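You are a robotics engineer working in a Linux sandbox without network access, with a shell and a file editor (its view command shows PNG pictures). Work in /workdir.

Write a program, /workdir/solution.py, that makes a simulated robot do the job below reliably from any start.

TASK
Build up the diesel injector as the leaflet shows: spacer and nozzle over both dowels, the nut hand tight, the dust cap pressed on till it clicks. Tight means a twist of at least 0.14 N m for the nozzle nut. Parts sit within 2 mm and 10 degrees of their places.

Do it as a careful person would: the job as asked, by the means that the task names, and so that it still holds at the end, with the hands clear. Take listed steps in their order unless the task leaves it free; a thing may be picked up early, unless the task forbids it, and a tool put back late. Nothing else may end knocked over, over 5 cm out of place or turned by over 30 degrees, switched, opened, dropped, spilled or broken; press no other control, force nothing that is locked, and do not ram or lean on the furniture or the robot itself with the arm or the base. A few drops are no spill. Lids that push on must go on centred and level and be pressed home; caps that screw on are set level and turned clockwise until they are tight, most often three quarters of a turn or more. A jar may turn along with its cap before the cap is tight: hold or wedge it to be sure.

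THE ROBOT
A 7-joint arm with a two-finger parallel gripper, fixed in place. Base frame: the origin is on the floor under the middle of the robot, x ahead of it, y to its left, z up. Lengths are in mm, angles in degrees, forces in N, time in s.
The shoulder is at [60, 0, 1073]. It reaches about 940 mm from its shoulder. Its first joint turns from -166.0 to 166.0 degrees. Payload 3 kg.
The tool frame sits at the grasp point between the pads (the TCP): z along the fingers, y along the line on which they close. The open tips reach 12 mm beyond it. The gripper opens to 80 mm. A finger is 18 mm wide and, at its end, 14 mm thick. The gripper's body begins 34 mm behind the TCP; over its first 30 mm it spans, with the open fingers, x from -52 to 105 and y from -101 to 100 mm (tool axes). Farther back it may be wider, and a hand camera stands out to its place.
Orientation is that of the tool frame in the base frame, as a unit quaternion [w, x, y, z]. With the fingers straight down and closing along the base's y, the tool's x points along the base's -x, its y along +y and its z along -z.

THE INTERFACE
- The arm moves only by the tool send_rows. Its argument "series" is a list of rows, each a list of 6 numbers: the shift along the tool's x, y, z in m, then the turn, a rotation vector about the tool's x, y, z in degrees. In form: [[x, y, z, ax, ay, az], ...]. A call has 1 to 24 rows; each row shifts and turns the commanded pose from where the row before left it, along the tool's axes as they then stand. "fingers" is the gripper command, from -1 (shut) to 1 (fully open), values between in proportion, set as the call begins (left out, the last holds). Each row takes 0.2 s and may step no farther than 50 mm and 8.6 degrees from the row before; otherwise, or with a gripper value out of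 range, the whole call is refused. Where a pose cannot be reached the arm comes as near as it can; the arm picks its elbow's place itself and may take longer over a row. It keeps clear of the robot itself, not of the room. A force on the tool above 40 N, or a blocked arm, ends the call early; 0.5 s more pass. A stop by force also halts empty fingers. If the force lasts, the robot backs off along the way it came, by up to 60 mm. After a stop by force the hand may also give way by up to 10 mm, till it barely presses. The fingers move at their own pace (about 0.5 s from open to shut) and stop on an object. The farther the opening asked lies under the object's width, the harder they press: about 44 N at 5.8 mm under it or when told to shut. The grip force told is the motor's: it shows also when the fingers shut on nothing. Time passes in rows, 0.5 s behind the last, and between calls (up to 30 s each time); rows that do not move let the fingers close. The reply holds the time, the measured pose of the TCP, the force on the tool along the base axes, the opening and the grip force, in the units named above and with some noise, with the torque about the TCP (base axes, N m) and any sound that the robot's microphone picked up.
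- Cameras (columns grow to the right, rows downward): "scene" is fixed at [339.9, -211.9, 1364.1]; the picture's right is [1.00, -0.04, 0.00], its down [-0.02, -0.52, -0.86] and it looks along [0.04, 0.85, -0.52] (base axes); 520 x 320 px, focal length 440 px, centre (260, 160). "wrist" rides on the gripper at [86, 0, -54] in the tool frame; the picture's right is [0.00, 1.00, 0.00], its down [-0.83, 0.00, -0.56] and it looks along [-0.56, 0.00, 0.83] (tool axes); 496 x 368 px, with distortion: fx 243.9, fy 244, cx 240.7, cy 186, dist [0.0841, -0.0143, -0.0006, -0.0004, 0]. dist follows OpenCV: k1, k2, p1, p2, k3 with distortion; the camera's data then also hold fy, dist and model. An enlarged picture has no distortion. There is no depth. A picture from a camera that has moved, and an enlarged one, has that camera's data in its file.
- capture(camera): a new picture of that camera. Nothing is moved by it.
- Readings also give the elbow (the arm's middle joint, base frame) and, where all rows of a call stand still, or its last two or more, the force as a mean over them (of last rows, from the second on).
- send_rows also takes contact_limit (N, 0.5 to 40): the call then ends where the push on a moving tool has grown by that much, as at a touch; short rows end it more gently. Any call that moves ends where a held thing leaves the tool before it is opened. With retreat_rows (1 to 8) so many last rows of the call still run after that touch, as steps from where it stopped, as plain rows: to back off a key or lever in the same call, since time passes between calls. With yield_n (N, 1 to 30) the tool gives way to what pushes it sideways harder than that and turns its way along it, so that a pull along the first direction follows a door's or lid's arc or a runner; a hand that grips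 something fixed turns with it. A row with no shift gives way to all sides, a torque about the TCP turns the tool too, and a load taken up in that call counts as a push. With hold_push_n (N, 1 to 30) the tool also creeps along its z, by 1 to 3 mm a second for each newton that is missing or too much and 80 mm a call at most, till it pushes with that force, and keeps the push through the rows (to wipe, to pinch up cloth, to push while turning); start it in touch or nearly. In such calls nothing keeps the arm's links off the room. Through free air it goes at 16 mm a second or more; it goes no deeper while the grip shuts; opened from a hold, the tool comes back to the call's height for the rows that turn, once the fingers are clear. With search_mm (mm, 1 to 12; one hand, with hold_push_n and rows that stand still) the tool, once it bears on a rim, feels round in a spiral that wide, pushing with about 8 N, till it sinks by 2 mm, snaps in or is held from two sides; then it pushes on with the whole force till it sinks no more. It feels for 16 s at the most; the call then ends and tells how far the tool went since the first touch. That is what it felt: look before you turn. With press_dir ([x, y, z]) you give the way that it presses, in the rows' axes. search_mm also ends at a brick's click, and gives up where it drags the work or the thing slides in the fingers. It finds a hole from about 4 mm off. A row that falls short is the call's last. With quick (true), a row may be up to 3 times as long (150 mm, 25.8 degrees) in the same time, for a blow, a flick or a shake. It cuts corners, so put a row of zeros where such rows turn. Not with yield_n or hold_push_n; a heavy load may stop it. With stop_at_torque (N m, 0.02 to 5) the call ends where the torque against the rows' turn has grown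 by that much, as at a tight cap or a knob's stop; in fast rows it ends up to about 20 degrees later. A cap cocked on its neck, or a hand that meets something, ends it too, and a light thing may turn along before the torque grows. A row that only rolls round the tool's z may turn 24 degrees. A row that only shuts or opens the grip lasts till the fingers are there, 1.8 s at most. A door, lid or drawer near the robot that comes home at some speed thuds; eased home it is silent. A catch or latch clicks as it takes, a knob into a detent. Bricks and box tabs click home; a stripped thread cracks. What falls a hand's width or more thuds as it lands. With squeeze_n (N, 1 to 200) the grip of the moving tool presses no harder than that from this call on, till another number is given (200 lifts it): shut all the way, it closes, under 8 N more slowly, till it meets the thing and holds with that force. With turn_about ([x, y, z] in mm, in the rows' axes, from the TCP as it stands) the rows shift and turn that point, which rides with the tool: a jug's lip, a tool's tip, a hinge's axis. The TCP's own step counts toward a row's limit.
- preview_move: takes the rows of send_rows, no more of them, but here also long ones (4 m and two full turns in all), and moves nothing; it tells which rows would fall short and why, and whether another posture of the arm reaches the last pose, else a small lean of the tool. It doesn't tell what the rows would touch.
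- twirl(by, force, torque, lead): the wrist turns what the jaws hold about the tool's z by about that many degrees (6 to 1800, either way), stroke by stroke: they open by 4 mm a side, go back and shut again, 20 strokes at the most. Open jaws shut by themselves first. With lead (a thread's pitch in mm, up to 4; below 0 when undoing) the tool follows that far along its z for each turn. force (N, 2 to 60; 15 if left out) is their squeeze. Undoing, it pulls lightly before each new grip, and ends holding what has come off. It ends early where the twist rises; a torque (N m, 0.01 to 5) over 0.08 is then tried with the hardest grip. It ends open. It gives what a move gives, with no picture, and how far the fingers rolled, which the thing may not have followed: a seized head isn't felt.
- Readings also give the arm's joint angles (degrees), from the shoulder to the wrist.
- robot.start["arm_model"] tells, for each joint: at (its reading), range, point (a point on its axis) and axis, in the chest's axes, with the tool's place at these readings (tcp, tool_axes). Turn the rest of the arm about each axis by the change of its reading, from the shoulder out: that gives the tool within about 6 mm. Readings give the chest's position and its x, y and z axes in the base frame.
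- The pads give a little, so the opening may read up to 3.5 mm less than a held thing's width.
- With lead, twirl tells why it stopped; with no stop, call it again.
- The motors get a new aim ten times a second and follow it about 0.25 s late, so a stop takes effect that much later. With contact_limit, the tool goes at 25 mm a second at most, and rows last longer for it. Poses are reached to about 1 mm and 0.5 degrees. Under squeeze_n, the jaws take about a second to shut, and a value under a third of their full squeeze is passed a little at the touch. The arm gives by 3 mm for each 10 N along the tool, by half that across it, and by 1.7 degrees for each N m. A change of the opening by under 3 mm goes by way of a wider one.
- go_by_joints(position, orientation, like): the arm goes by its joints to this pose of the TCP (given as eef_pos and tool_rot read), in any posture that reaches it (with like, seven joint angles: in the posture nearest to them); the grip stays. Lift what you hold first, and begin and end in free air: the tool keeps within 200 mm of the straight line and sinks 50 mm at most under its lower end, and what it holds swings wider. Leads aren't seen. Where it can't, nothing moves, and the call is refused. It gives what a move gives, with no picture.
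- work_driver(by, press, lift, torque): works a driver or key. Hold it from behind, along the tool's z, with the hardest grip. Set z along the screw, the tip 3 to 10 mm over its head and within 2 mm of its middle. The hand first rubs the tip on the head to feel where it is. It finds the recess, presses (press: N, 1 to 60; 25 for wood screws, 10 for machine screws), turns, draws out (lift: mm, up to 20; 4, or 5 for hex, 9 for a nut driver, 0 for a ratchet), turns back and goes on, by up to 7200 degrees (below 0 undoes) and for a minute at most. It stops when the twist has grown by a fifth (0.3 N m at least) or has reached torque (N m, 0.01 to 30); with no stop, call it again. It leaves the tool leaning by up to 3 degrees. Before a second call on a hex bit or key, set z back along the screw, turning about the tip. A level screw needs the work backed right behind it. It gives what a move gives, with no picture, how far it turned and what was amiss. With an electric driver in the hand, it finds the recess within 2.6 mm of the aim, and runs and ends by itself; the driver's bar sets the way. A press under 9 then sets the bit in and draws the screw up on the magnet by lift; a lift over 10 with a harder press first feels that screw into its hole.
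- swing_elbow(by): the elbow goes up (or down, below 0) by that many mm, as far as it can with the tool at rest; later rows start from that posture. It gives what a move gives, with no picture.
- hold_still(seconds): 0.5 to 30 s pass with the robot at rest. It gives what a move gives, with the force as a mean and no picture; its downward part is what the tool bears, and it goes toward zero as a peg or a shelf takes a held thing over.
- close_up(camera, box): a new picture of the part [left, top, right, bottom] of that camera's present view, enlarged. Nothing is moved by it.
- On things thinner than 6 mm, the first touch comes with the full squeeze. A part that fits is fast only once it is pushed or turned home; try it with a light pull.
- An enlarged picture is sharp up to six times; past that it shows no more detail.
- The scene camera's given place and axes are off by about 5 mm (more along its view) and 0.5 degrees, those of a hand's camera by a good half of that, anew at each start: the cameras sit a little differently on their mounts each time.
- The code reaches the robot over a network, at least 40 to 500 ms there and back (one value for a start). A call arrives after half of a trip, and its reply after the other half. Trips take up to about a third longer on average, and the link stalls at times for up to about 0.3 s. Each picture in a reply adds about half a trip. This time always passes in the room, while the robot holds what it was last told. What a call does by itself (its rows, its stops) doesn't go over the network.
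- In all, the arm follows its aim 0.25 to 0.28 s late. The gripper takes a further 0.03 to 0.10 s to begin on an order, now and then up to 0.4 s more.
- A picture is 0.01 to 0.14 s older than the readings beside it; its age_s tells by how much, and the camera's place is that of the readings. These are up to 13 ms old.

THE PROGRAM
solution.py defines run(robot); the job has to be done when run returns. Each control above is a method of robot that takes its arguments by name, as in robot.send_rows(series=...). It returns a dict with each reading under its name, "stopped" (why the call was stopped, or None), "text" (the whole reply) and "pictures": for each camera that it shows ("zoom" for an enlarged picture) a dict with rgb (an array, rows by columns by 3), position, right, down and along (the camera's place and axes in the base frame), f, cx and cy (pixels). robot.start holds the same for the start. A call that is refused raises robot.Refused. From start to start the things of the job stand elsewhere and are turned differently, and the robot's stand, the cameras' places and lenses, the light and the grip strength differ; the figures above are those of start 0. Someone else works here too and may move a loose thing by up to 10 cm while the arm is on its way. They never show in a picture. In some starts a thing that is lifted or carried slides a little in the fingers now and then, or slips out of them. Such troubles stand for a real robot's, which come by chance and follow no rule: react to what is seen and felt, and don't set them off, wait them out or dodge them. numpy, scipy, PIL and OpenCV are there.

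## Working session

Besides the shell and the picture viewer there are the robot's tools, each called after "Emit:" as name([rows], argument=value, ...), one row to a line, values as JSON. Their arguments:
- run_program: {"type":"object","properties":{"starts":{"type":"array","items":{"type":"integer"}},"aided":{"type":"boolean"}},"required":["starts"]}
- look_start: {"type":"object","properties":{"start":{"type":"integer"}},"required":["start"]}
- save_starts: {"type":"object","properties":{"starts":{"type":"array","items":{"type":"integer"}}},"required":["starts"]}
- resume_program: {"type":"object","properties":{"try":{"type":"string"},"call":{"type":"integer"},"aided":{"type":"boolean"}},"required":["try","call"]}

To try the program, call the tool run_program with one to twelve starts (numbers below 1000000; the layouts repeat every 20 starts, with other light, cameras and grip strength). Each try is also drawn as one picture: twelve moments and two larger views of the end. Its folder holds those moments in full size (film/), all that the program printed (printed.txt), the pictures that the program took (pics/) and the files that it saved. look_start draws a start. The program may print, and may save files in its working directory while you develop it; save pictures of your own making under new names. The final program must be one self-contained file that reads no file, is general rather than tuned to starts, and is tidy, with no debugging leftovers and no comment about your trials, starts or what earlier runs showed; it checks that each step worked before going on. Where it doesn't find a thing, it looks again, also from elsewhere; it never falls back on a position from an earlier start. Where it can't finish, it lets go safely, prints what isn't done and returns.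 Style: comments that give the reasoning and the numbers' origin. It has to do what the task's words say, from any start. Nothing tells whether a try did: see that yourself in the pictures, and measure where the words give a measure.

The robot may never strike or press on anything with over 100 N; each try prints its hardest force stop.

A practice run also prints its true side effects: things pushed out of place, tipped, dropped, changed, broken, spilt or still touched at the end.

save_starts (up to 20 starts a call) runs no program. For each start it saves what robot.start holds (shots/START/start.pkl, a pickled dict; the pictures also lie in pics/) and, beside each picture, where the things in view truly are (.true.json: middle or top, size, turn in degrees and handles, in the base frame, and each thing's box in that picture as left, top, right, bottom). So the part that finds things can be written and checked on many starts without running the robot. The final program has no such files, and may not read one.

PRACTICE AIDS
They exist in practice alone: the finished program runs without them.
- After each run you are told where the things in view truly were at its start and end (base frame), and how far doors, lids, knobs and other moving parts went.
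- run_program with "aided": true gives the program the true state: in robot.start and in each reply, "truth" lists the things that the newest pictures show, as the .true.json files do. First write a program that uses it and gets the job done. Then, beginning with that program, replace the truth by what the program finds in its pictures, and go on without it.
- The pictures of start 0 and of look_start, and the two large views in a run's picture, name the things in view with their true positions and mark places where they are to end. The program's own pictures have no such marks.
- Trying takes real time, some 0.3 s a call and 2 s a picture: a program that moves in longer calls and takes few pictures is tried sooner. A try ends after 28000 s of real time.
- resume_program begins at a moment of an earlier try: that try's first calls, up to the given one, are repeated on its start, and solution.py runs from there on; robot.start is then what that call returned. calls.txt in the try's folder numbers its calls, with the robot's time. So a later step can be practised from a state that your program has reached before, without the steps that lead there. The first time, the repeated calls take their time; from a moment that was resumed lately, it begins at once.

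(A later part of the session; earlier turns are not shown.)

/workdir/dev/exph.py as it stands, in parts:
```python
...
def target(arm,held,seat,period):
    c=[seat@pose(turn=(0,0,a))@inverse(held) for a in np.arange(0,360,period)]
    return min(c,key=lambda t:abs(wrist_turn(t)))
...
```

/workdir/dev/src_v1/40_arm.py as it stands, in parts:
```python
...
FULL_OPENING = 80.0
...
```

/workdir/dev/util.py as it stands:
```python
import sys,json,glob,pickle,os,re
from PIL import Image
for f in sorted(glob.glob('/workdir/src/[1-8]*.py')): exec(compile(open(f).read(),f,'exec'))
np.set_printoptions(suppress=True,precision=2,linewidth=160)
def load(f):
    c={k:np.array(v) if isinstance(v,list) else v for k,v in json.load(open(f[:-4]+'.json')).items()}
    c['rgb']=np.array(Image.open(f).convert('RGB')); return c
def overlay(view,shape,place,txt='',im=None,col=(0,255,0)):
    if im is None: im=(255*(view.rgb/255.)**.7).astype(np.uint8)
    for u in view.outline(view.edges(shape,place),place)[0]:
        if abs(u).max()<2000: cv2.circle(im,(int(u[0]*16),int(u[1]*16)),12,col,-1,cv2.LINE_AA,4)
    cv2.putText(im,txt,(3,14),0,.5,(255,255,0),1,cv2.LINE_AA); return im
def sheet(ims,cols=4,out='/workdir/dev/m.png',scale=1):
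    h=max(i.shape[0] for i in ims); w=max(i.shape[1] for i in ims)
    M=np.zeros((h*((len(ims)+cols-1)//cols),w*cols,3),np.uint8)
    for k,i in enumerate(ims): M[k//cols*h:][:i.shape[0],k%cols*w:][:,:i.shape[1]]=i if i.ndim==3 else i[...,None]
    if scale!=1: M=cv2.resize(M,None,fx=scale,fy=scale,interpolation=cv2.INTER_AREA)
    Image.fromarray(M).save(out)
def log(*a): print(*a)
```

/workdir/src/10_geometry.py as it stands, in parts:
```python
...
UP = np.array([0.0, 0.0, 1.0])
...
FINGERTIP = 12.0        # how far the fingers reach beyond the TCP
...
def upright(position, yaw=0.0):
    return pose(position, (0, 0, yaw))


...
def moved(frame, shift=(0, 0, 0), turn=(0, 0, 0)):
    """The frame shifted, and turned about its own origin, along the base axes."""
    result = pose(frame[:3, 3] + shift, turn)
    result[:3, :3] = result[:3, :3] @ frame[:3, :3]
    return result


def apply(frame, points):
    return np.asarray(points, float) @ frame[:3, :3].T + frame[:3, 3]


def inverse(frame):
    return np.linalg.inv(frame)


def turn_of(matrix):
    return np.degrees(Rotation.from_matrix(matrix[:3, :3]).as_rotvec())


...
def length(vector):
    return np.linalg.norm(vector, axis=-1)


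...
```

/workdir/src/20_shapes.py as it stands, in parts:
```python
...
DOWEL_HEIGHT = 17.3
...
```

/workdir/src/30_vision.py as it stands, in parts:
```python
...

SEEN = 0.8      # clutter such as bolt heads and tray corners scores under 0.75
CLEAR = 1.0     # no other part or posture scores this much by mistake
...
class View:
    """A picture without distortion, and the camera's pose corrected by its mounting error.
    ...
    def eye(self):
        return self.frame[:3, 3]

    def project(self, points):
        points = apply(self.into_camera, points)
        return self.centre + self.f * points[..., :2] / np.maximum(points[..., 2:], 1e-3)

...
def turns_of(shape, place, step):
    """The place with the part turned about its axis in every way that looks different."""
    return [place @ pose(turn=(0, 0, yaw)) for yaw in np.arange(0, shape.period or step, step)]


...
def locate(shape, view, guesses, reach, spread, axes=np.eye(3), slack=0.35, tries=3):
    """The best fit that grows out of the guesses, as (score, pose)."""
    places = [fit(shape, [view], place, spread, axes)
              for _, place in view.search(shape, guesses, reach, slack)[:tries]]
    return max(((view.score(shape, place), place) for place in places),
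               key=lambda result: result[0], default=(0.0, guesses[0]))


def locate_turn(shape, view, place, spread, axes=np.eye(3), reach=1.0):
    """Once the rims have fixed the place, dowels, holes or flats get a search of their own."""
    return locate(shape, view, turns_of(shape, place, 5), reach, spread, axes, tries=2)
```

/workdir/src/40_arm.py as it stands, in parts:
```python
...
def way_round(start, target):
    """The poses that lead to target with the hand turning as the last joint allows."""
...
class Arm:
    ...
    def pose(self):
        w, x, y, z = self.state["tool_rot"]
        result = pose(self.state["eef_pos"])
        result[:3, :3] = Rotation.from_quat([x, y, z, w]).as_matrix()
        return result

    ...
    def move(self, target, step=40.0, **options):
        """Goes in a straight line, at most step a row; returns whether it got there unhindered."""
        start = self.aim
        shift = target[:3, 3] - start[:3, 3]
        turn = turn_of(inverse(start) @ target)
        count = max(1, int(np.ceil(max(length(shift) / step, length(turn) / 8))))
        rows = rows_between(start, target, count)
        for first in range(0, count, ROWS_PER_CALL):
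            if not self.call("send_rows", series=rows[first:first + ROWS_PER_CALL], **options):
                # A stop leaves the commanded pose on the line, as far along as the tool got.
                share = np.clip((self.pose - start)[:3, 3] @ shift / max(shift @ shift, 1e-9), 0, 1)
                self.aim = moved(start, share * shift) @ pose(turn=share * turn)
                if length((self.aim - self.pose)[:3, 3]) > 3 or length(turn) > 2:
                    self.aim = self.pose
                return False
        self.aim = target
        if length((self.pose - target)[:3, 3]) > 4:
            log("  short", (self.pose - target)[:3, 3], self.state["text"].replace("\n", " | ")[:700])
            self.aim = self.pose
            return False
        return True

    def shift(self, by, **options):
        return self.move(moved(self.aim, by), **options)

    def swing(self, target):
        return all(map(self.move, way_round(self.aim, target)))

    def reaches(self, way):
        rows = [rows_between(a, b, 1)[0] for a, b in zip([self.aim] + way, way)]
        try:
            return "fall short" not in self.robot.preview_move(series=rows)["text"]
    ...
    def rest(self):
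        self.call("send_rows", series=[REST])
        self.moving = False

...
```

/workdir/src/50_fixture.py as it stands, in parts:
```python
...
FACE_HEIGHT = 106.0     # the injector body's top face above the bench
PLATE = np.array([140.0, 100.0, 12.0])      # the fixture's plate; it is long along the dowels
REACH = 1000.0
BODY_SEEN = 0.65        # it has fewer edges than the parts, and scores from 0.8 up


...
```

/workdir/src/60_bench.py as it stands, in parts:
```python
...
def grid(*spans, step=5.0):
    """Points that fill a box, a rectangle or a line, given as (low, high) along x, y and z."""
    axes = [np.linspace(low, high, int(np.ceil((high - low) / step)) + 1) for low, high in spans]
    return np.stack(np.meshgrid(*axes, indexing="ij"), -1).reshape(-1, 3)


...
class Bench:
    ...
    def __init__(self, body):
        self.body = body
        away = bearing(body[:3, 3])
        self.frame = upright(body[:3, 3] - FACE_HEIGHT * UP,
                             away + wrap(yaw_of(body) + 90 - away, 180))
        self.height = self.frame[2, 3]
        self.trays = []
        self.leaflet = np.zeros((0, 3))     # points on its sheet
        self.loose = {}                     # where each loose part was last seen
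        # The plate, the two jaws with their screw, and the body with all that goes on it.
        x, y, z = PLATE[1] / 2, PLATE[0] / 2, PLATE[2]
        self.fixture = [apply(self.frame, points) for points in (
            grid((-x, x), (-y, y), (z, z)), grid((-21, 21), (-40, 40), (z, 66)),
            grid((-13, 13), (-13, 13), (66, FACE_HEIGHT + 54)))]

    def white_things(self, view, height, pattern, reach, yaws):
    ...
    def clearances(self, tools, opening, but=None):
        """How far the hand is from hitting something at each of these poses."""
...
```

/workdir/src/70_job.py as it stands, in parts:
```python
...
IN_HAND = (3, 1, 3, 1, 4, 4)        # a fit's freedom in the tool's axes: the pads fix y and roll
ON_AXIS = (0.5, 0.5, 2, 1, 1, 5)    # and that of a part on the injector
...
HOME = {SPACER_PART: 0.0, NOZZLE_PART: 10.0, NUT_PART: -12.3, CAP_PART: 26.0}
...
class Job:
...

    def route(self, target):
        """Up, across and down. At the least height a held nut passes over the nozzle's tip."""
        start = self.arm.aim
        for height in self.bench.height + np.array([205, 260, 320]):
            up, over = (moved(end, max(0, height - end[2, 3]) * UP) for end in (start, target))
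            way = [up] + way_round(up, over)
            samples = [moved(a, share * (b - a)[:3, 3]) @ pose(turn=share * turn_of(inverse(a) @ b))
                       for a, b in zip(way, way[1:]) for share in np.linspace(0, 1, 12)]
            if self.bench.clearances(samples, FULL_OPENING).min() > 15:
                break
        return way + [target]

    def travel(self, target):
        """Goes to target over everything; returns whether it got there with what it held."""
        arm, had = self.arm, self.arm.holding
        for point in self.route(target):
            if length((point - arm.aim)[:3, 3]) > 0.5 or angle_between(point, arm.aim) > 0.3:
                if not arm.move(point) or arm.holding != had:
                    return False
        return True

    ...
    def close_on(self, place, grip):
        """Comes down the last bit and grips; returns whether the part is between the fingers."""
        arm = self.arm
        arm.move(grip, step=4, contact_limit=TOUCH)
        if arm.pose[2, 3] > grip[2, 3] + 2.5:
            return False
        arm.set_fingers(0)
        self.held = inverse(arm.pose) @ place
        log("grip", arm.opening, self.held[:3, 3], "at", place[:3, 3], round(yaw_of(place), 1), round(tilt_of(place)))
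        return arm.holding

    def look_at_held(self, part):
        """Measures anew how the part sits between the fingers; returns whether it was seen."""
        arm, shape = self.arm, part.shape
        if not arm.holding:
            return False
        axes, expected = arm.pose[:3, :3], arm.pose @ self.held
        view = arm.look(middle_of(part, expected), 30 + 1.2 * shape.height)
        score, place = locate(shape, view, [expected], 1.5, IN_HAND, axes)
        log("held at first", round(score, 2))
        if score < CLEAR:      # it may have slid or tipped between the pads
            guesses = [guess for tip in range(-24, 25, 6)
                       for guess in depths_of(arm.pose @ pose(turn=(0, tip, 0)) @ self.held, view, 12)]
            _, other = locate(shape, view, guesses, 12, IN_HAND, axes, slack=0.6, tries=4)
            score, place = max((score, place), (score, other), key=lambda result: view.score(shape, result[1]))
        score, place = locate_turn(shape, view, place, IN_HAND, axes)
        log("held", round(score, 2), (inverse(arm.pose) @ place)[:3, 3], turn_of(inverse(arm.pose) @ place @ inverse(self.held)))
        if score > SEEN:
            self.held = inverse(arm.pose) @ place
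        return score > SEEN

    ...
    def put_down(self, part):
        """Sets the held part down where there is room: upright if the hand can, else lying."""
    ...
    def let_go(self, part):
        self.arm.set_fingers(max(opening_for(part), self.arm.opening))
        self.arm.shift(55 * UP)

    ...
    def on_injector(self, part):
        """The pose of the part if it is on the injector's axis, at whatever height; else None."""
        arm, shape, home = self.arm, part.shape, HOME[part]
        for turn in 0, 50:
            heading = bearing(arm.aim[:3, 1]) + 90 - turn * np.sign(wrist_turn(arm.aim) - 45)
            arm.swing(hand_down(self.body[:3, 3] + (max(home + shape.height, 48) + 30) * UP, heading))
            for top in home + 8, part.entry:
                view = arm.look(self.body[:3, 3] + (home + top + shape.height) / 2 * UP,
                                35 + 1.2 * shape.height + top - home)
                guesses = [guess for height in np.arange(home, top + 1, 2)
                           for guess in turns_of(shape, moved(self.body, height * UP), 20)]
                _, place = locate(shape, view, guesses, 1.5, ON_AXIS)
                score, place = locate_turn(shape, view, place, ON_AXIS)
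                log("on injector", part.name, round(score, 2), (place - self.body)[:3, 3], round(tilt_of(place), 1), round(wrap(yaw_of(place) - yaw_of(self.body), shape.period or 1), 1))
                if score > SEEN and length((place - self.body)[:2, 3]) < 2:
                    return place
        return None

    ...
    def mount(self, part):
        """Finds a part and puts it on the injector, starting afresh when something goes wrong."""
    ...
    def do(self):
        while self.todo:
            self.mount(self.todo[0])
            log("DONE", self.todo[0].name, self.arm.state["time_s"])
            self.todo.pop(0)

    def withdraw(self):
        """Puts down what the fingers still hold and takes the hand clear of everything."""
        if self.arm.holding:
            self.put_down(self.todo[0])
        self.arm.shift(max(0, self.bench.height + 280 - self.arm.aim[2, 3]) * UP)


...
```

```bash
cd /workdir; for k in 0 3; do echo == $k; grep -v '^  id' runs/018_start$k/log.txt | cut -c1-420 ; done
```

```text
== 0
LS [519.28 477.61 845.57] -45.3 [ 1.43  0.27 -6.16] 6 0.3189414743069642
survey 40.2 0 [('spacer', [447.0, 406.0, 744.0], 0), ('nozzle', [506.0, 625.0, 758.0], 0), ('nut', [387.0, 478.0, 762.0], 0), ('dust cap', [636.0, 489.0, 753.0], 0)]
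choose 14.1 33.9 wrist 38 lean 0 rank 0
above [(1.45, 'spacer', array([0.37, 0.13, 0.25]))]
near 1.39 [-0.2  -0.26  0.28]
grip 16.9 [-0.3  0.3 12.9] at [446.78 406.06 739.6 ] 110.0 0
held at first 1.14
held 1.14 [-0.39  0.18 13.07] [  0.04  -0.27 174.73]
settled [-0.38  0.52  0.16]
  > send_rows 82.9 stopped in row 13: the force on the tool changed by as much as was asked; the commanded pose now lies on the row's line, as far along as the tool got None [-0.2, 0.6, 1.2] 16.8
down [-0.48  0.22 -0.34] [-0.2  0.6  1.2]
held at first 0.77
held 0.79 [-0.63  0.17 12.82] [-0.16 -0.06 -0.11]
height -0.34
on injector spacer 0.92 [-0.29 -0.5   0.65] 0.8 -0.3
DONE spacer 88.5
survey 94.1 0 [('nozzle', [506.0, 625.0, 758.0], 0), ('nut', [387.0, 477.0, 762.0], 0), ('dust cap', [636.0, 489.0, 753.0], 0)]
choose 15.1 22.6 wrist 2 lean 12 rank 0
above [(1.48, 'nozzle', array([0.27, 0.05, 0.17]))]
near 1.36 [-0.06  0.14  0.28]
grip 7.7 [ 7.06 -0.05 31.13] at [506.12 624.54 739.88] 103.2 0
held at first 1.05
held 1.05 [ 6.67  0.4  32.08] [-0.12 -0.27  0.03]
settled [-0.22 -0.2   0.67]
  > send_rows 131.3 stopped in row 8: the force on the tool changed by as much as was asked; the commanded pose now lies on the row's line, as far along as the tool got None [-0.2, -0.6, 0.2] 7.7
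down [ 0.48  0.1  -0.43] [-0.2 -0.6  0.2]
held at first 1.03
held 1.03 [ 6.5   0.16 31.79] [0.17 0.05 0.3 ]
height -0.12
on injector nozzle 1.44 [ 0.58 -0.21 10.31] 0.4 -0.7
DONE nozzle 136.9
survey 142.8 0 [('nut', [387.0, 478.0, 762.0], 0), ('dust cap', [636.0, 489.0, 753.0], 0)]
choose 16.7 33.6 wrist 88 lean 0 rank 0
above [(1.23, 'nut', array([ 0.17, -0.2 , -0.15]))]
near 1.33 [-0.08 -0.14 -0.06]
grip 23.9 [-0.23  0.2  33.25] at [386.85 477.39 739.45] 48.9 0
  > send_rows 163.2 None thud [0.9, 0.1, -0.5] 0.1
survey 168.3 0 [('nut', [381.0, 504.0, 752.0], 94), ('dust cap', [637.0, 489.0, 753.0], 0)]
choose -1.8 -12.8 wrist 40 lean 40 rank 0
above [(1.16, 'nut', array([-0.04, -0.6 ,  0.49]))]
near 1.15 [-0.02 -0.17  0.59]
grip 27.1 [22.29  0.41 19.87] at [382.06 480.57 755.04] -174.1 95
choose 22.9 25.5 wrist 41 lean 35 rank 0
  > send_rows 193.0 stopped in row 5: the held thing left the tool; the commanded pose is now the measured one None [-0.4, -0.5, 0.3] 0.1
survey 197.5 0 [('nut', [400.0, 502.0, 754.0], 90), ('dust cap', [636.0, 489.0, 753.0], 0)]
choose 5.7 25.0 wrist 54 lean 47 rank 0
above [(1.15, 'nut', array([ 0.46, -0.31, -0.84]))]
near 1.09 [ 0.38  0.13 -0.28]
grip 26.7 [18.54  1.76 22.95] at [406.59 480.18 752.79] -162.4 90
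choose 20.7 29.2 wrist 41 lean 35 rank 0
put down [372.33 427.49 771.07] 8.991245657793117
  > send_rows 228.9 stopped in row 7: the force on the tool changed by as much as was asked; the commanded pose now lies on the row's line, as far along as the tool got None [0.3, -0.2, 0.0] 26.3
  short [ 1.69 -4.79 -1.77] time_s: 235.9 | eef_pos: [421.4, 374.4, 1097.8] | tool_rot: [0.003, -0.376, 0.926, 0.004] | contact_force: [-0.2, -0.2, 0.3] | torque: [-0.01, -0.04, -0.01] | grip_width: 79.5 | grasp_force: 0.0 | joint angles: [9.6, -7.4, 35.0, 121.6, 5.1, 64.0, -2.1] | elbow: [76.8, 50.4, 1392.0] | joints allow a turn about the tool's z of: [120.0, -200.0] | chest position: [-0.1, -0.1, 1073.1] | chest a
survey 239.9 1 [('nut', [372.0, 424.0, 762.0], 0), ('dust cap', [636.0, 489.0, 753.0], 0)]
choose 33.2 33.8 wrist 24 lean 0 rank 0
above [(1.28, 'nut', array([ 0.64, -0.21, -0.13]))]
near 1.18 [0.05 0.2  0.1 ]
grip 23.6 [ 0.77 -2.05 34.34] at [372.86 423.22 739.95] 41.9 0
held at first 0.44
held 1.29 [ 0.62  0.23 34.9 ] [  0.22   0.62 -60.11]
held at first 1.28
held 1.28 [ 0.19  0.33 34.3 ] [-0.14  0.11  0.02]
settled [ 0.18  0.29 -0.07]
  > send_rows 281.1 stopped in row 6: the force on the tool changed by as much as was asked; the commanded pose now lies on the row's line, as far along as the tool got None [0.9, 0.7, 0.9] 23.6
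down [-0.12  0.29  0.63] [0.9 0.7 0.9]
held at first 0.96
held 0.97 [ 0.56  0.08 35.03] [-0.14  0.35 -0.22]
height -0.1
on injector nut 1.06 [-0.03  0.05 -6.3 ] 0.1 -18.3
twirl 360.9 [519.9 476.9 869.8] None
  > twirl 405.8 the twist at the wrist rose to the torque asked for None [0.1, -0.2, 0.1] 38.0
twirl 405.8 [519.8 477.6 868. ] the twist at the wrist rose to the torque asked for
on injector nut 0.97 [ -0.1    0.07 -12.1 ] 0.1 -16.2
DONE nut 409.9
survey 415.5 0 [('dust cap', [636.0, 489.0, 753.0], 0)]
choose 10.8 23.6 wrist 162 lean 12 rank 0
above [(1.42, 'dust cap', array([ 1.22,  0.63, -0.27]))]
near 1.31 [-0.28 -0.48 -0.48]
grip 20.6 [-4.    0.18 16.38] at [637.16 489.37 739.54] 0.0 0
held at first 1.27
held 1.27 [-4.14  0.49 15.99] [0.21 0.34 0.46]
settled [0.03 0.05 0.73]
  > send_rows 446.5 stopped in row 14: the force on the tool changed by as much as was asked; the commanded pose now lies on the row's line, as far along as the tool got None [0.5, 0.2, 0.8] 20.6
down [-0.07  0.35 -0.07] [0.5 0.2 0.8]
held at first 1.27
held 1.27 [-4.15  0.46 16.01] [-0.05 -0.03 -0.19]
height -0.09
press [ 0.13  0.45 -0.1 ] [ 0.1 -0.8  3.7]
press [ 0.23  0.55 -0.3 ] [-1.  -2.7  7.8]
  short [0.43 0.55 4.1 ] time_s: 450.2 | eef_pos: [520.3, 477.4, 889.1] | tool_rot: [-0.075, -0.696, 0.71, -0.069] | contact_force: [-3.2, -2.8, 9.2] | torque: [-0.01, 0.06, -0.01] | grip_width: 20.6 | grasp_force: 44.0 | joint angles: [45.8, 36.7, 2.5, 91.2, -10.1, 61.6, -35.4] | elbow: [233.0, 186.2, 1276.8] | joints allow a turn about the tool's z of: [180.0, -190.0] | chest position: [-0.2, -0.2, 1073.1] | chest 
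press [ 0.43  0.55 -0.4 ] [-3.2 -2.8  9.2]
  > send_rows 451.0 None snap [-1.1, -3.5, 9.8] 20.6
press [-0.17 -0.05 -1.2 ] [-1.1 -3.5  9.8]
  short [-0.67 -0.15 -4.5 ] time_s: 454.6 | eef_pos: [519.2, 476.7, 941.0] | tool_rot: [-0.076, -0.699, 0.707, -0.072] | contact_force: [-0.1, -0.1, -0.4] | torque: [-0.01, 0.01, 0.0] | grip_width: 33.6 | grasp_force: 0.1 | joint angles: [45.6, 32.6, 3.1, 89.8, -10.0, 67.2, -36.4] | elbow: [223.6, 174.3, 1295.1] | joints allow a turn about the tool's z of: [190.0, -190.0] | chest position: [0.1, 0.0, 1073.1] | chest 
on injector dust cap 1.27 [ 0.06 -0.15 26.31] 0.2 -0.0
DONE dust cap 456.9
== 3
LS [343.24 442.06 846.12] -45.3 [-0.65 -3.02  3.68] 6 0.23456682046729813
survey 37.9 0 [('spacer', [324.0, 604.0, 745.0], 0), ('nozzle', [123.0, 456.0, 758.0], 0), ('nut', [433.0, 570.0, 762.0], 0), ('dust cap', [555.0, 320.0, 757.0], 0)]
choose 2.5 14.1 wrist 126 lean 0 rank 0
above [(1.3, 'spacer', array([-0.5 , -1.79, -0.27]))]
near 1.31 [ 0.25  0.03 -0.13]
grip 17.1 [-0.27 -0.58 13.07] at [323.65 602.37 739.43] 137.8 0
  > send_rows 80.3 None thud [0.0, -0.3, -0.7] 0.1
survey 87.2 0 [('spacer', [330.0, 712.0, 745.0], 0), ('nozzle', [124.0, 456.0, 758.0], 0), ('nut', [433.0, 570.0, 762.0], 0), ('dust cap', [555.0, 320.0, 757.0], 0)]
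choose 27.4 27.2 wrist 126 lean 12 rank 0
above [(1.36, 'spacer', array([-0.4 , -2.32, -0.45])), (0.84, 'nozzle', array([-0.32, -2.29, 12.49]))]
near 1.36 [-0.01 -0.04  0.24]
grip 17.2 [-3.46  1.43 13.32] at [330.3  709.39 740.15] 131.2 0
  short [-2.7   1.11 -4.42] time_s: 114.6 | eef_pos: [327.6, 710.5, 940.7] | tool_rot: [-0.01, 0.99, 0.095, 0.104] | contact_force: [-0.2, 0.9, 0.2] | torque: [-0.02, 0.01, 0.01] | grip_width: 17.2 | grasp_force: 24.3 | joint angles: [52.9, 45.9, 26.5, 75.2, -34.0, 60.4, -103.1] | elbow: [198.9, 244.1, 1240.5] | joints allow a turn about the tool's z of: [250.0, -110.0] | chest position: [0.0, 0.0, 1072.9] | chest ax
choose 28.5 32.7 wrist 36 lean 10 rank 0
  short [ 5.84 -1.6   2.1 ] time_s: 120.1 | eef_pos: [61.4, 561.9, 781.8] | tool_rot: [0.041, 0.863, -0.497, 0.076] | contact_force: [-0.9, 0.2, 0.8] | torque: [0.01, -0.03, 0.0] | grip_width: 17.4 | grasp_force: 24.1 | joint angles: [70.1, 35.8, 20.6, 115.6, -26.5, 42.1, -10.7] | elbow: [114.5, 244.4, 1282.8] | joints allow a turn about the tool's z of: [170.0, -220.0] | chest position: [0.0, -0.1, 1072.9] | chest a
choose 28.5 32.7 wrist 36 lean 10 rank 0
put down [ 55.56 563.5  754.7 ] 2.1075859637828716
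  > send_rows 127.3 stopped in row 7: the force on the tool changed by as much as was asked; the commanded pose now lies on the row's line, as far along as the tool got None [0.7, 0.2, 0.6] 17.4
  short [-3.36  2.3   1.18] time_s: 131.1 | eef_pos: [52.2, 565.8, 1021.3] | tool_rot: [0.045, 0.861, -0.5, 0.075] | contact_force: [0.4, 0.1, 0.3] | torque: [0.0, 0.01, -0.01] | grip_width: 30.6 | grasp_force: 0.1 | joint angles: [63.6, 12.3, 30.4, 110.5, -11.2, 68.4, -20.8] | elbow: [83.3, 142.4, 1367.4] | joints allow a turn about the tool's z of: [140.0, -210.0] | chest position: [0.0, 0.0, 1072.9] | chest axes: 
```

```bash
cd /workdir && python3 - <<'E'
p='src/40_arm.py'; s=open(p).read()
a=s.index('        self.aim = target\n        if length((self.pose - target)'); b=s.index('    def shift(self')
s=s[:a]+'''        self.aim = target
        if self.astray():       # after a fast move it may only be late
            log("  late", (self.pose - target)[:3, 3])
            self.rest()
        if self.astray():
            log("  short", (self.pose - target)[:3, 3], self.state["text"].replace("\\n", " | ")[:400])
            self.aim = self.pose
            return False
        return True

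    def astray(self):
        """Whether the tool is farther from its aim than a load explains: it gives 0.3 mm per N."""
        return length((self.pose - self.aim)[:3, 3]) > 4 + 0.5 * length(self.force)

'''+s[b:]
open(p,'w').write(s)

p='src/60_bench.py'; s=open(p).read()
s=s.replace('''        # The plate, the two jaws with their screw, and the body with all that goes on it.
        x, y, z = PLATE[1] / 2, PLATE[0] / 2, PLATE[2]
        self.fixture = [apply(self.frame, points) for points in (
            grid((-x, x), (-y, y), (z, z)), grid((-21, 21), (-40, 40), (z, 66)),
            grid((-13, 13), (-13, 13), (66, FACE_HEIGHT + 54)))]
''','''        self.built = DOWEL_HEIGHT           # how far the injector now rises over the body's face

    @property
    def fixture(self):
        """Points on the plate, on the two jaws with their screw, and on the injector."""
        x, y, z = PLATE[1] / 2, PLATE[0] / 2, PLATE[2]
        return [apply(self.frame, points) for points in (
            grid((-x, x), (-y, y), (z, z)), grid((-21, 21), (-40, 40), (z, 66)),
            grid((-13, 13), (-13, 13), (66, FACE_HEIGHT + self.built)))]
''')
open(p,'w').write(s)

p='src/70_job.py'; s=open(p).read()
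a=s.index('    def route(self'); b=s.index('    def travel(self')
s=s[:a]+'''    def route(self, target):
        """Up, across and down, no higher than it takes to clear everything by 15."""
        start = self.arm.aim
        hanging = max(0, length(self.held[:3, 3]) - FINGERTIP) if self.arm.holding else 0
        lowest = max(self.bench.height + 100, min(max(start[2, 3], target[2, 3]), self.bench.height + 220))
        for height in lowest + np.array([0, 30, 70, 120]):
            up, over = (moved(end, max(0, height - end[2, 3]) * UP) for end in (start, target))
            way = [up] + way_round(up, over)
            samples = [moved(a, share * (b - a)[:3, 3]) @ pose(turn=share * turn_of(inverse(a) @ b))
                       for a, b in zip(way, way[1:]) for share in np.linspace(0, 1, 24)]
            if self.bench.clearances(samples, FULL_OPENING).min() > 15 + hanging:
                break
        return way + [target]

'''+s[b:]
s=s.replace('''            self.mount(self.todo[0])
            log("DONE", self.todo[0].name, self.arm.state["time_s"])
            self.todo.pop(0)
''','''            part = self.todo[0]
            self.mount(part)
            log("DONE", part.name, self.arm.state["time_s"])
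            self.bench.built = max(self.bench.built, HOME[part] + part.shape.height)
            self.todo.remove(part)
''')
s=s.replace('''        if self.arm.holding:
            self.put_down(self.todo[0])
        self.arm.shift(max(0, self.bench.height + 280 - self.arm.aim[2, 3]) * UP)
''','''        arm = self.arm
        if arm.holding:     # no free place could be reached, so it goes straight down till it rests
            arm.shift((self.bench.height + FINGERTIP - arm.aim[2, 3]) * UP, step=5, contact_limit=3)
            self.let_go(self.todo[0])
        arm.shift(max(0, self.bench.height + 280 - arm.aim[2, 3]) * UP)
''')
open(p,'w').write(s)
E
cat > dev/t12.py <<'E'
exec(open('/workdir/dev/util.py').read())
def onj(view,body,part):
    shape,home=part.shape,HOME[part]; r=[]
    for top in home+8,part.entry:
        guesses=[g for h in np.arange(home,top+1,2) for g in turns_of(shape,moved(body,h*UP),20)]
        _,place=locate(shape,view,guesses,1.5,ON_AXIS); s,place=locate_turn(shape,view,place,ON_AXIS)
        r.append(f"{s:.2f}@{(place-body)[2,3]:.0f}")
    return part.name[-3:]+' '+'/'.join(r)
for d in ['runs/017_start0','runs/017_start1','runs/017_start2','runs/018_start0']:
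    m=re.match(r'LS \[(.*?)\] (\S+) \[(.*?)\]',open(d+'/log.txt').readline())
    body=upright(np.array(m[1].split(),float),float(m[2])); E=pose(np.array(m[3].split(),float))
    n=0
    for f in sorted(glob.glob(d+'/pics/*zoom.png'),key=lambda f:int(f.split('/')[-1].split('_')[0])):
        c=json.load(open(f[:-4]+'.json')); 
        if c['f']<500 or c['position'][2]>1000+30: continue
        v=View(load(f),E); tool=v.stated
        if not (length(v.eye[:2]-body[:2,3])<95 and v.eye[2]>body[2,3]+110): continue
        if length(v.project(body[:3,3]+15*UP)-v.size/2)>150: continue
        print(d[5:],f.split('/')[-1][:3],round(v.eye[2]-body[2,3]),*[onj(v,body,p) for p in PARTS],sep=' | ')
E
OMP_NUM_THREADS=1 python3 dev/t12.py
```

```text
017_start0 | 008 | 121 | cer 0.02@0/0.02@0 | zle -0.26@10/-0.26@10 | nut -0.32@-12/-0.32@-12 | cap -0.37@26/-0.21@46
017_start0 | 015 | 112 | cer -0.06@4/-0.06@4 | zle -0.13@9/-0.13@9 | nut -0.52@-8/-0.52@-8 | cap -0.33@34/-0.30@44
017_start0 | 091 | 128 | cer 0.93@-0/0.93@-0 | zle -0.18@10/-0.18@10 | nut -0.54@-8/-0.54@-8 | cap -0.33@34/-0.32@44
017_start1 | 008 | 116 | cer 0.10@0/0.10@0 | zle -0.26@10/-0.26@10 | nut -0.46@-11/-0.46@-11 | cap -0.34@27/-0.34@27
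017_start1 | 015 | 112 | cer -0.08@2/-0.08@2 | zle -0.07@8/-0.07@8 | nut -0.45@-11/-0.45@-11 | cap -0.43@34/-0.25@47
017_start1 | 116 | 125 | cer 0.87@-0/0.87@-0 | zle -0.16@10/-0.16@10 | nut -0.49@-13/-0.49@-13 | cap -0.33@28/-0.33@28
017_start1 | 257 | 136 | cer 0.90@11/1.03@13 | zle 1.44@10/1.44@10 | nut -0.41@-4/-0.35@-3 | cap -0.16@27/-0.16@27
017_start1 | 330 | 140 | cer -0.16@-1/-0.09@14 | zle -0.01@10/-0.01@10 | nut 1.06@-6/1.06@-6 | cap 0.19@30/0.19@30
017_start1 | 344 | 134 | cer 0.05@8/0.17@18 | zle 0.33@10/0.33@10 | nut 0.99@-12/0.99@-12 | cap -0.00@28/-0.00@28
017_start1 | 396 | 155 | cer -0.05@8/0.01@16 | zle -0.10@10/-0.10@10 | nut 0.16@-11/0.16@-11 | cap 1.33@26/1.33@26
017_start2 | 008 | 117 | cer 0.08@1/0.08@1 | zle -0.27@10/-0.27@10 | nut -0.43@-12/-0.43@-12 | cap -0.33@29/-0.33@29
017_start2 | 015 | 111 | cer 0.03@-0/0.03@-0 | zle -0.12@9/-0.12@9 | nut -0.42@-10/-0.42@-10 | cap -0.33@31/-0.30@43
017_start2 | 085 | 125 | cer 0.93@-0/0.93@-0 | zle -0.19@10/-0.19@10 | nut -0.48@-12/-0.48@-12 | cap -0.33@34/-0.33@34
017_start2 | 248 | 139 | cer 0.88@10/1.01@12 | zle 1.41@10/1.41@10 | nut -0.40@-13/-0.37@16 | cap -0.20@26/-0.20@26
017_start2 | 289 | 140 | cer -0.16@-0/-0.10@16 | zle -0.03@10/-0.03@10 | nut 1.03@-7/1.03@-7 | cap 0.05@30/0.05@30
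017_start2 | 300 | 133 | cer -0.08@7/0.34@18 | zle 0.36@10/0.36@10 | nut 0.99@-13/0.99@-13 | cap 0.12@25/0.12@25
017_start2 | 344 | 134 | cer 0.07@8/0.13@16 | zle -0.05@11/-0.05@11 | nut -0.09@-6/0.06@10 | cap 1.27@27/1.27@27
018_start0 | 008 | 121 | cer 0.08@-0/0.08@-0 | zle -0.29@10/-0.29@10 | nut -0.29@-12/-0.29@-12 | cap -0.37@26/-0.21@44
018_start0 | 015 | 112 | cer -0.03@-1/-0.03@-1 | zle -0.11@9/-0.11@9 | nut -0.51@-14/-0.51@-14 | cap -0.35@32/-0.30@44
018_start0 | 092 | 137 | cer 0.92@1/0.92@1 | zle -0.18@10/-0.18@10 | nut -0.52@-9/-0.52@-9 | cap -0.33@34/-0.33@34
018_start0 | 143 | 138 | cer 0.78@10/0.94@12 | zle 1.44@10/1.44@10 | nut -0.41@-13/-0.41@-13 | cap -0.21@28/-0.21@28
018_start0 | 274 | 138 | cer -0.11@-1/-0.05@14 | zle -0.04@18/-0.04@18 | nut 1.07@-6/1.07@-6 | cap 0.18@32/0.18@32
018_start0 | 290 | 136 | cer -0.06@8/0.33@18 | zle 0.31@10/0.31@10 | nut 0.97@-12/0.97@-12 | cap 0.10@26/0.10@26
018_start0 | 319 | 120 | cer 0.04@8/0.09@16 | zle -0.02@12/-0.02@12 | nut -0.05@-11/-0.05@12 | cap 1.29@27/1.29@27
018_start0 | 330 | 142 | cer -0.08@8/0.05@18 | zle -0.07@12/-0.07@12 | nut -0.00@-11/-0.00@-11 | cap 1.27@26/1.27@26
```

```bash
cd /workdir && python3 - <<'E'
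p='src/30_vision.py'; s=open(p).read()
s=s.replace('''SEEN = 0.8 ''','''THERE = 0.65    # enough where no other thing can be: on the fixture, or between the fingers
SEEN = 0.8 ''')
open(p,'w').write(s)
p='src/50_fixture.py'; s=open(p).read()
s=s.replace("BODY_SEEN = 0.65        # it has fewer edges than the parts, and scores from 0.8 up\n","").replace("BODY_SEEN","THERE")
open(p,'w').write(s)
p='src/70_job.py'; s=open(p).read()
s=s.replace('''        if score > SEEN:
            self.held = inverse(arm.pose) @ place
        return score > SEEN''','''        if score > THERE:
            self.held = inverse(arm.pose) @ place
        return score > THERE''').replace("if score > SEEN and length((place - self.body)","if score > THERE and length((place - self.body)")
s=s.replace('''            _, other = locate(shape, view, guesses, 12, IN_HAND, axes, slack=0.6, tries=4)
            score, place = max((score, place), (score, other), key=lambda result: view.score(shape, result[1]))
''','''            better, other = locate(shape, view, guesses, 12, IN_HAND, axes, slack=0.6, tries=4)
            place = other if better > score else place
''')
open(p,'w').write(s)
E
./build.sh
cat > dev/show.sh <<'E'
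#!/bin/bash
# brief log of a run
for d in $(ls -d /workdir/runs/$1_start* | sort -t t -k4 -n); do echo "== $d"; grep -vE '^  id|^held at first|^settled|^press|^down|changed by as much|^near [1-9]' $d/log.txt | sed -e 's/array//g' -e 's/; the commanded pose is now the measured one//' | cut -c1-${2:-170}; done
E
chmod +x dev/show.sh
```

```text
1339 solution.py
```

Emit:
run_program(starts=[3,4,8,15,16,17])

```text
start 3: the program ran to its end; ended at 390 s after 250 calls; force stops 0; side effects: none; picture: runs/019_start3/film.png
truly, at the start (base frame, mm): spacer disc middle [324.0, 602.0, 745.0], turned -42.0 degrees; injector nozzle middle [123.0, 455.0, 759.0], turned -85.0 degrees; nozzle nut middle [432.0, 568.0, 762.0], turned -106.0 degrees; red dust cap middle [553.0, 318.0, 757.0], turned 158.0 degrees; white nut tray middle [521.0, 350.0, 746.0], turned -67.0 degrees; white nozzle tray middle [220.0, 614.0, 746.0], turned -79.0 degrees; leaflet middle [636.0, 576.0, 873.0], turned -42.0 degrees
truly, at the end (base frame, mm): nozzle nut middle [343.0, 442.0, 856.0], turned -53.0 degrees; red dust cap middle [343.0, 442.0, 885.0], turned 145.0 degrees; white nut tray middle [521.0, 350.0, 746.0], turned -67.0 degrees; white nozzle tray middle [220.0, 614.0, 746.0], turned -79.0 degrees; leaflet middle [636.0, 576.0, 873.0], turned -42.0 degrees

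start 4: the program ran to its end; ended at 628 s after 370 calls; force stops 0; side effects: none; picture: runs/019_start4/film.png
truly, at the start (base frame, mm): spacer disc middle [560.0, 222.0, 745.0], turned -86.0 degrees; injector nozzle middle [681.0, 44.0, 759.0], turned 4.0 degrees; nozzle nut middle [850.0, -117.0, 766.0], turned -165.0 degrees; red dust cap middle [848.0, 118.0, 753.0], turned 48.0 degrees
truly, at the end (base frame, mm): nozzle nut middle [755.0, 120.0, 856.0], turned -96.0 degrees; red dust cap middle [755.0, 120.0, 885.0], turned -49.0 degrees; white nozzle tray middle [740.0, 330.0, 746.0], turned -90.0 degrees; white nut tray middle [791.0, -82.0, 746.0], turned -101.0 degrees; leaflet middle [1062.0, 147.0, 873.0], turned -75.0 degrees

start 8: the program ran to its end; ended at 364 s after 220 calls; force stops 0; side effects: none; picture: runs/019_start8/film.png
truly, at the start (base frame, mm): spacer disc middle [566.0, 610.0, 745.0], turned -77.0 degrees; injector nozzle middle [523.0, 351.0, 759.0], turned 90.0 degrees; nozzle nut middle [670.0, 498.0, 762.0], turned 152.0 degrees; red dust cap middle [551.0, 260.0, 753.0], turned 130.0 degrees; white nut tray middle [693.0, 283.0, 746.0], turned -45.0 degrees
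truly, at the end (base frame, mm): nozzle nut middle [555.0, 442.0, 856.0], turned 54.0 degrees; red dust cap middle [555.0, 442.0, 885.0], turned 162.0 degrees; white nozzle tray middle [462.0, 628.0, 746.0], turned -75.0 degrees; white nut tray middle [693.0, 283.0, 746.0], turned -45.0 degrees; leaflet middle [784.0, 666.0, 873.0], turned -36.0 degrees

start 15: the program ran to its end; ended at 576 s after 419 calls; force stops 1, the hardest at 40 N; side effects: none; picture: runs/019_start15/film.png
truly, at the start (base frame, mm): spacer disc middle [288.0, 431.0, 745.0], turned 122.0 degrees; injector nozzle middle [291.0, 799.0, 759.0], turned 85.0 degrees; nozzle nut middle [352.0, 312.0, 762.0], turned 47.0 degrees; red dust cap middle [495.0, 583.0, 753.0], turned -119.0 degrees
truly, at the end (base frame, mm): nozzle nut middle [414.0, 513.0, 857.0], turned -42.0 degrees; red dust cap middle [414.0, 513.0, 885.0], turned 107.0 degrees; leaflet middle [561.0, 757.0, 873.0], turned -36.0 degrees; white nut tray middle [551.0, 354.0, 746.0], turned -45.0 degrees; white nozzle tray middle [254.0, 651.0, 746.0], turned -45.0 degrees

start 16: the program ran to its end; ended at 433 s after 250 calls; force stops 0; side effects: none; picture: runs/019_start16/film.png
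truly, at the start (base frame, mm): spacer disc middle [301.0, 634.0, 745.0], turned -8.0 degrees; injector nozzle middle [337.0, 725.0, 759.0], turned -63.0 degrees; nozzle nut middle [517.0, 392.0, 766.0], turned 137.0 degrees; red dust cap middle [320.0, 322.0, 753.0], turned -93.0 degrees; white nozzle tray middle [184.0, 651.0, 746.0], turned -45.0 degrees
truly, at the end (base frame, mm): nozzle nut middle [343.0, 513.0, 856.0], turned 71.0 degrees; red dust cap middle [343.0, 513.0, 885.0], turned -82.0 degrees; leaflet middle [567.0, 698.0, 873.0], turned -44.0 degrees; white nozzle tray middle [184.0, 651.0, 746.0], turned -45.0 degrees; white nut tray middle [532.0, 412.0, 746.0], turned -12.0 degrees

start 17: the program ran to its end; ended at 451 s after 293 calls; force stops 0; side effects: none; picture: runs/019_start17/film.png
truly, at the start (base frame, mm): spacer disc middle [528.0, 564.0, 745.0], turned -132.0 degrees; injector nozzle middle [339.0, 694.0, 763.0], turned 72.0 degrees; nozzle nut middle [373.0, 377.0, 762.0], turned -170.0 degrees; red dust cap middle [602.0, 493.0, 753.0], turned 58.0 degrees
truly, at the end (base frame, mm): nozzle nut middle [414.0, 513.0, 856.0], turned -177.0 degrees; red dust cap middle [414.0, 513.0, 885.0], turned 102.0 degrees; white nut tray middle [551.0, 354.0, 746.0], turned -45.0 degrees; leaflet middle [667.0, 676.0, 873.0], turned -43.0 degrees; white nozzle tray middle [261.0, 697.0, 746.0], turned -72.0 degrees
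```

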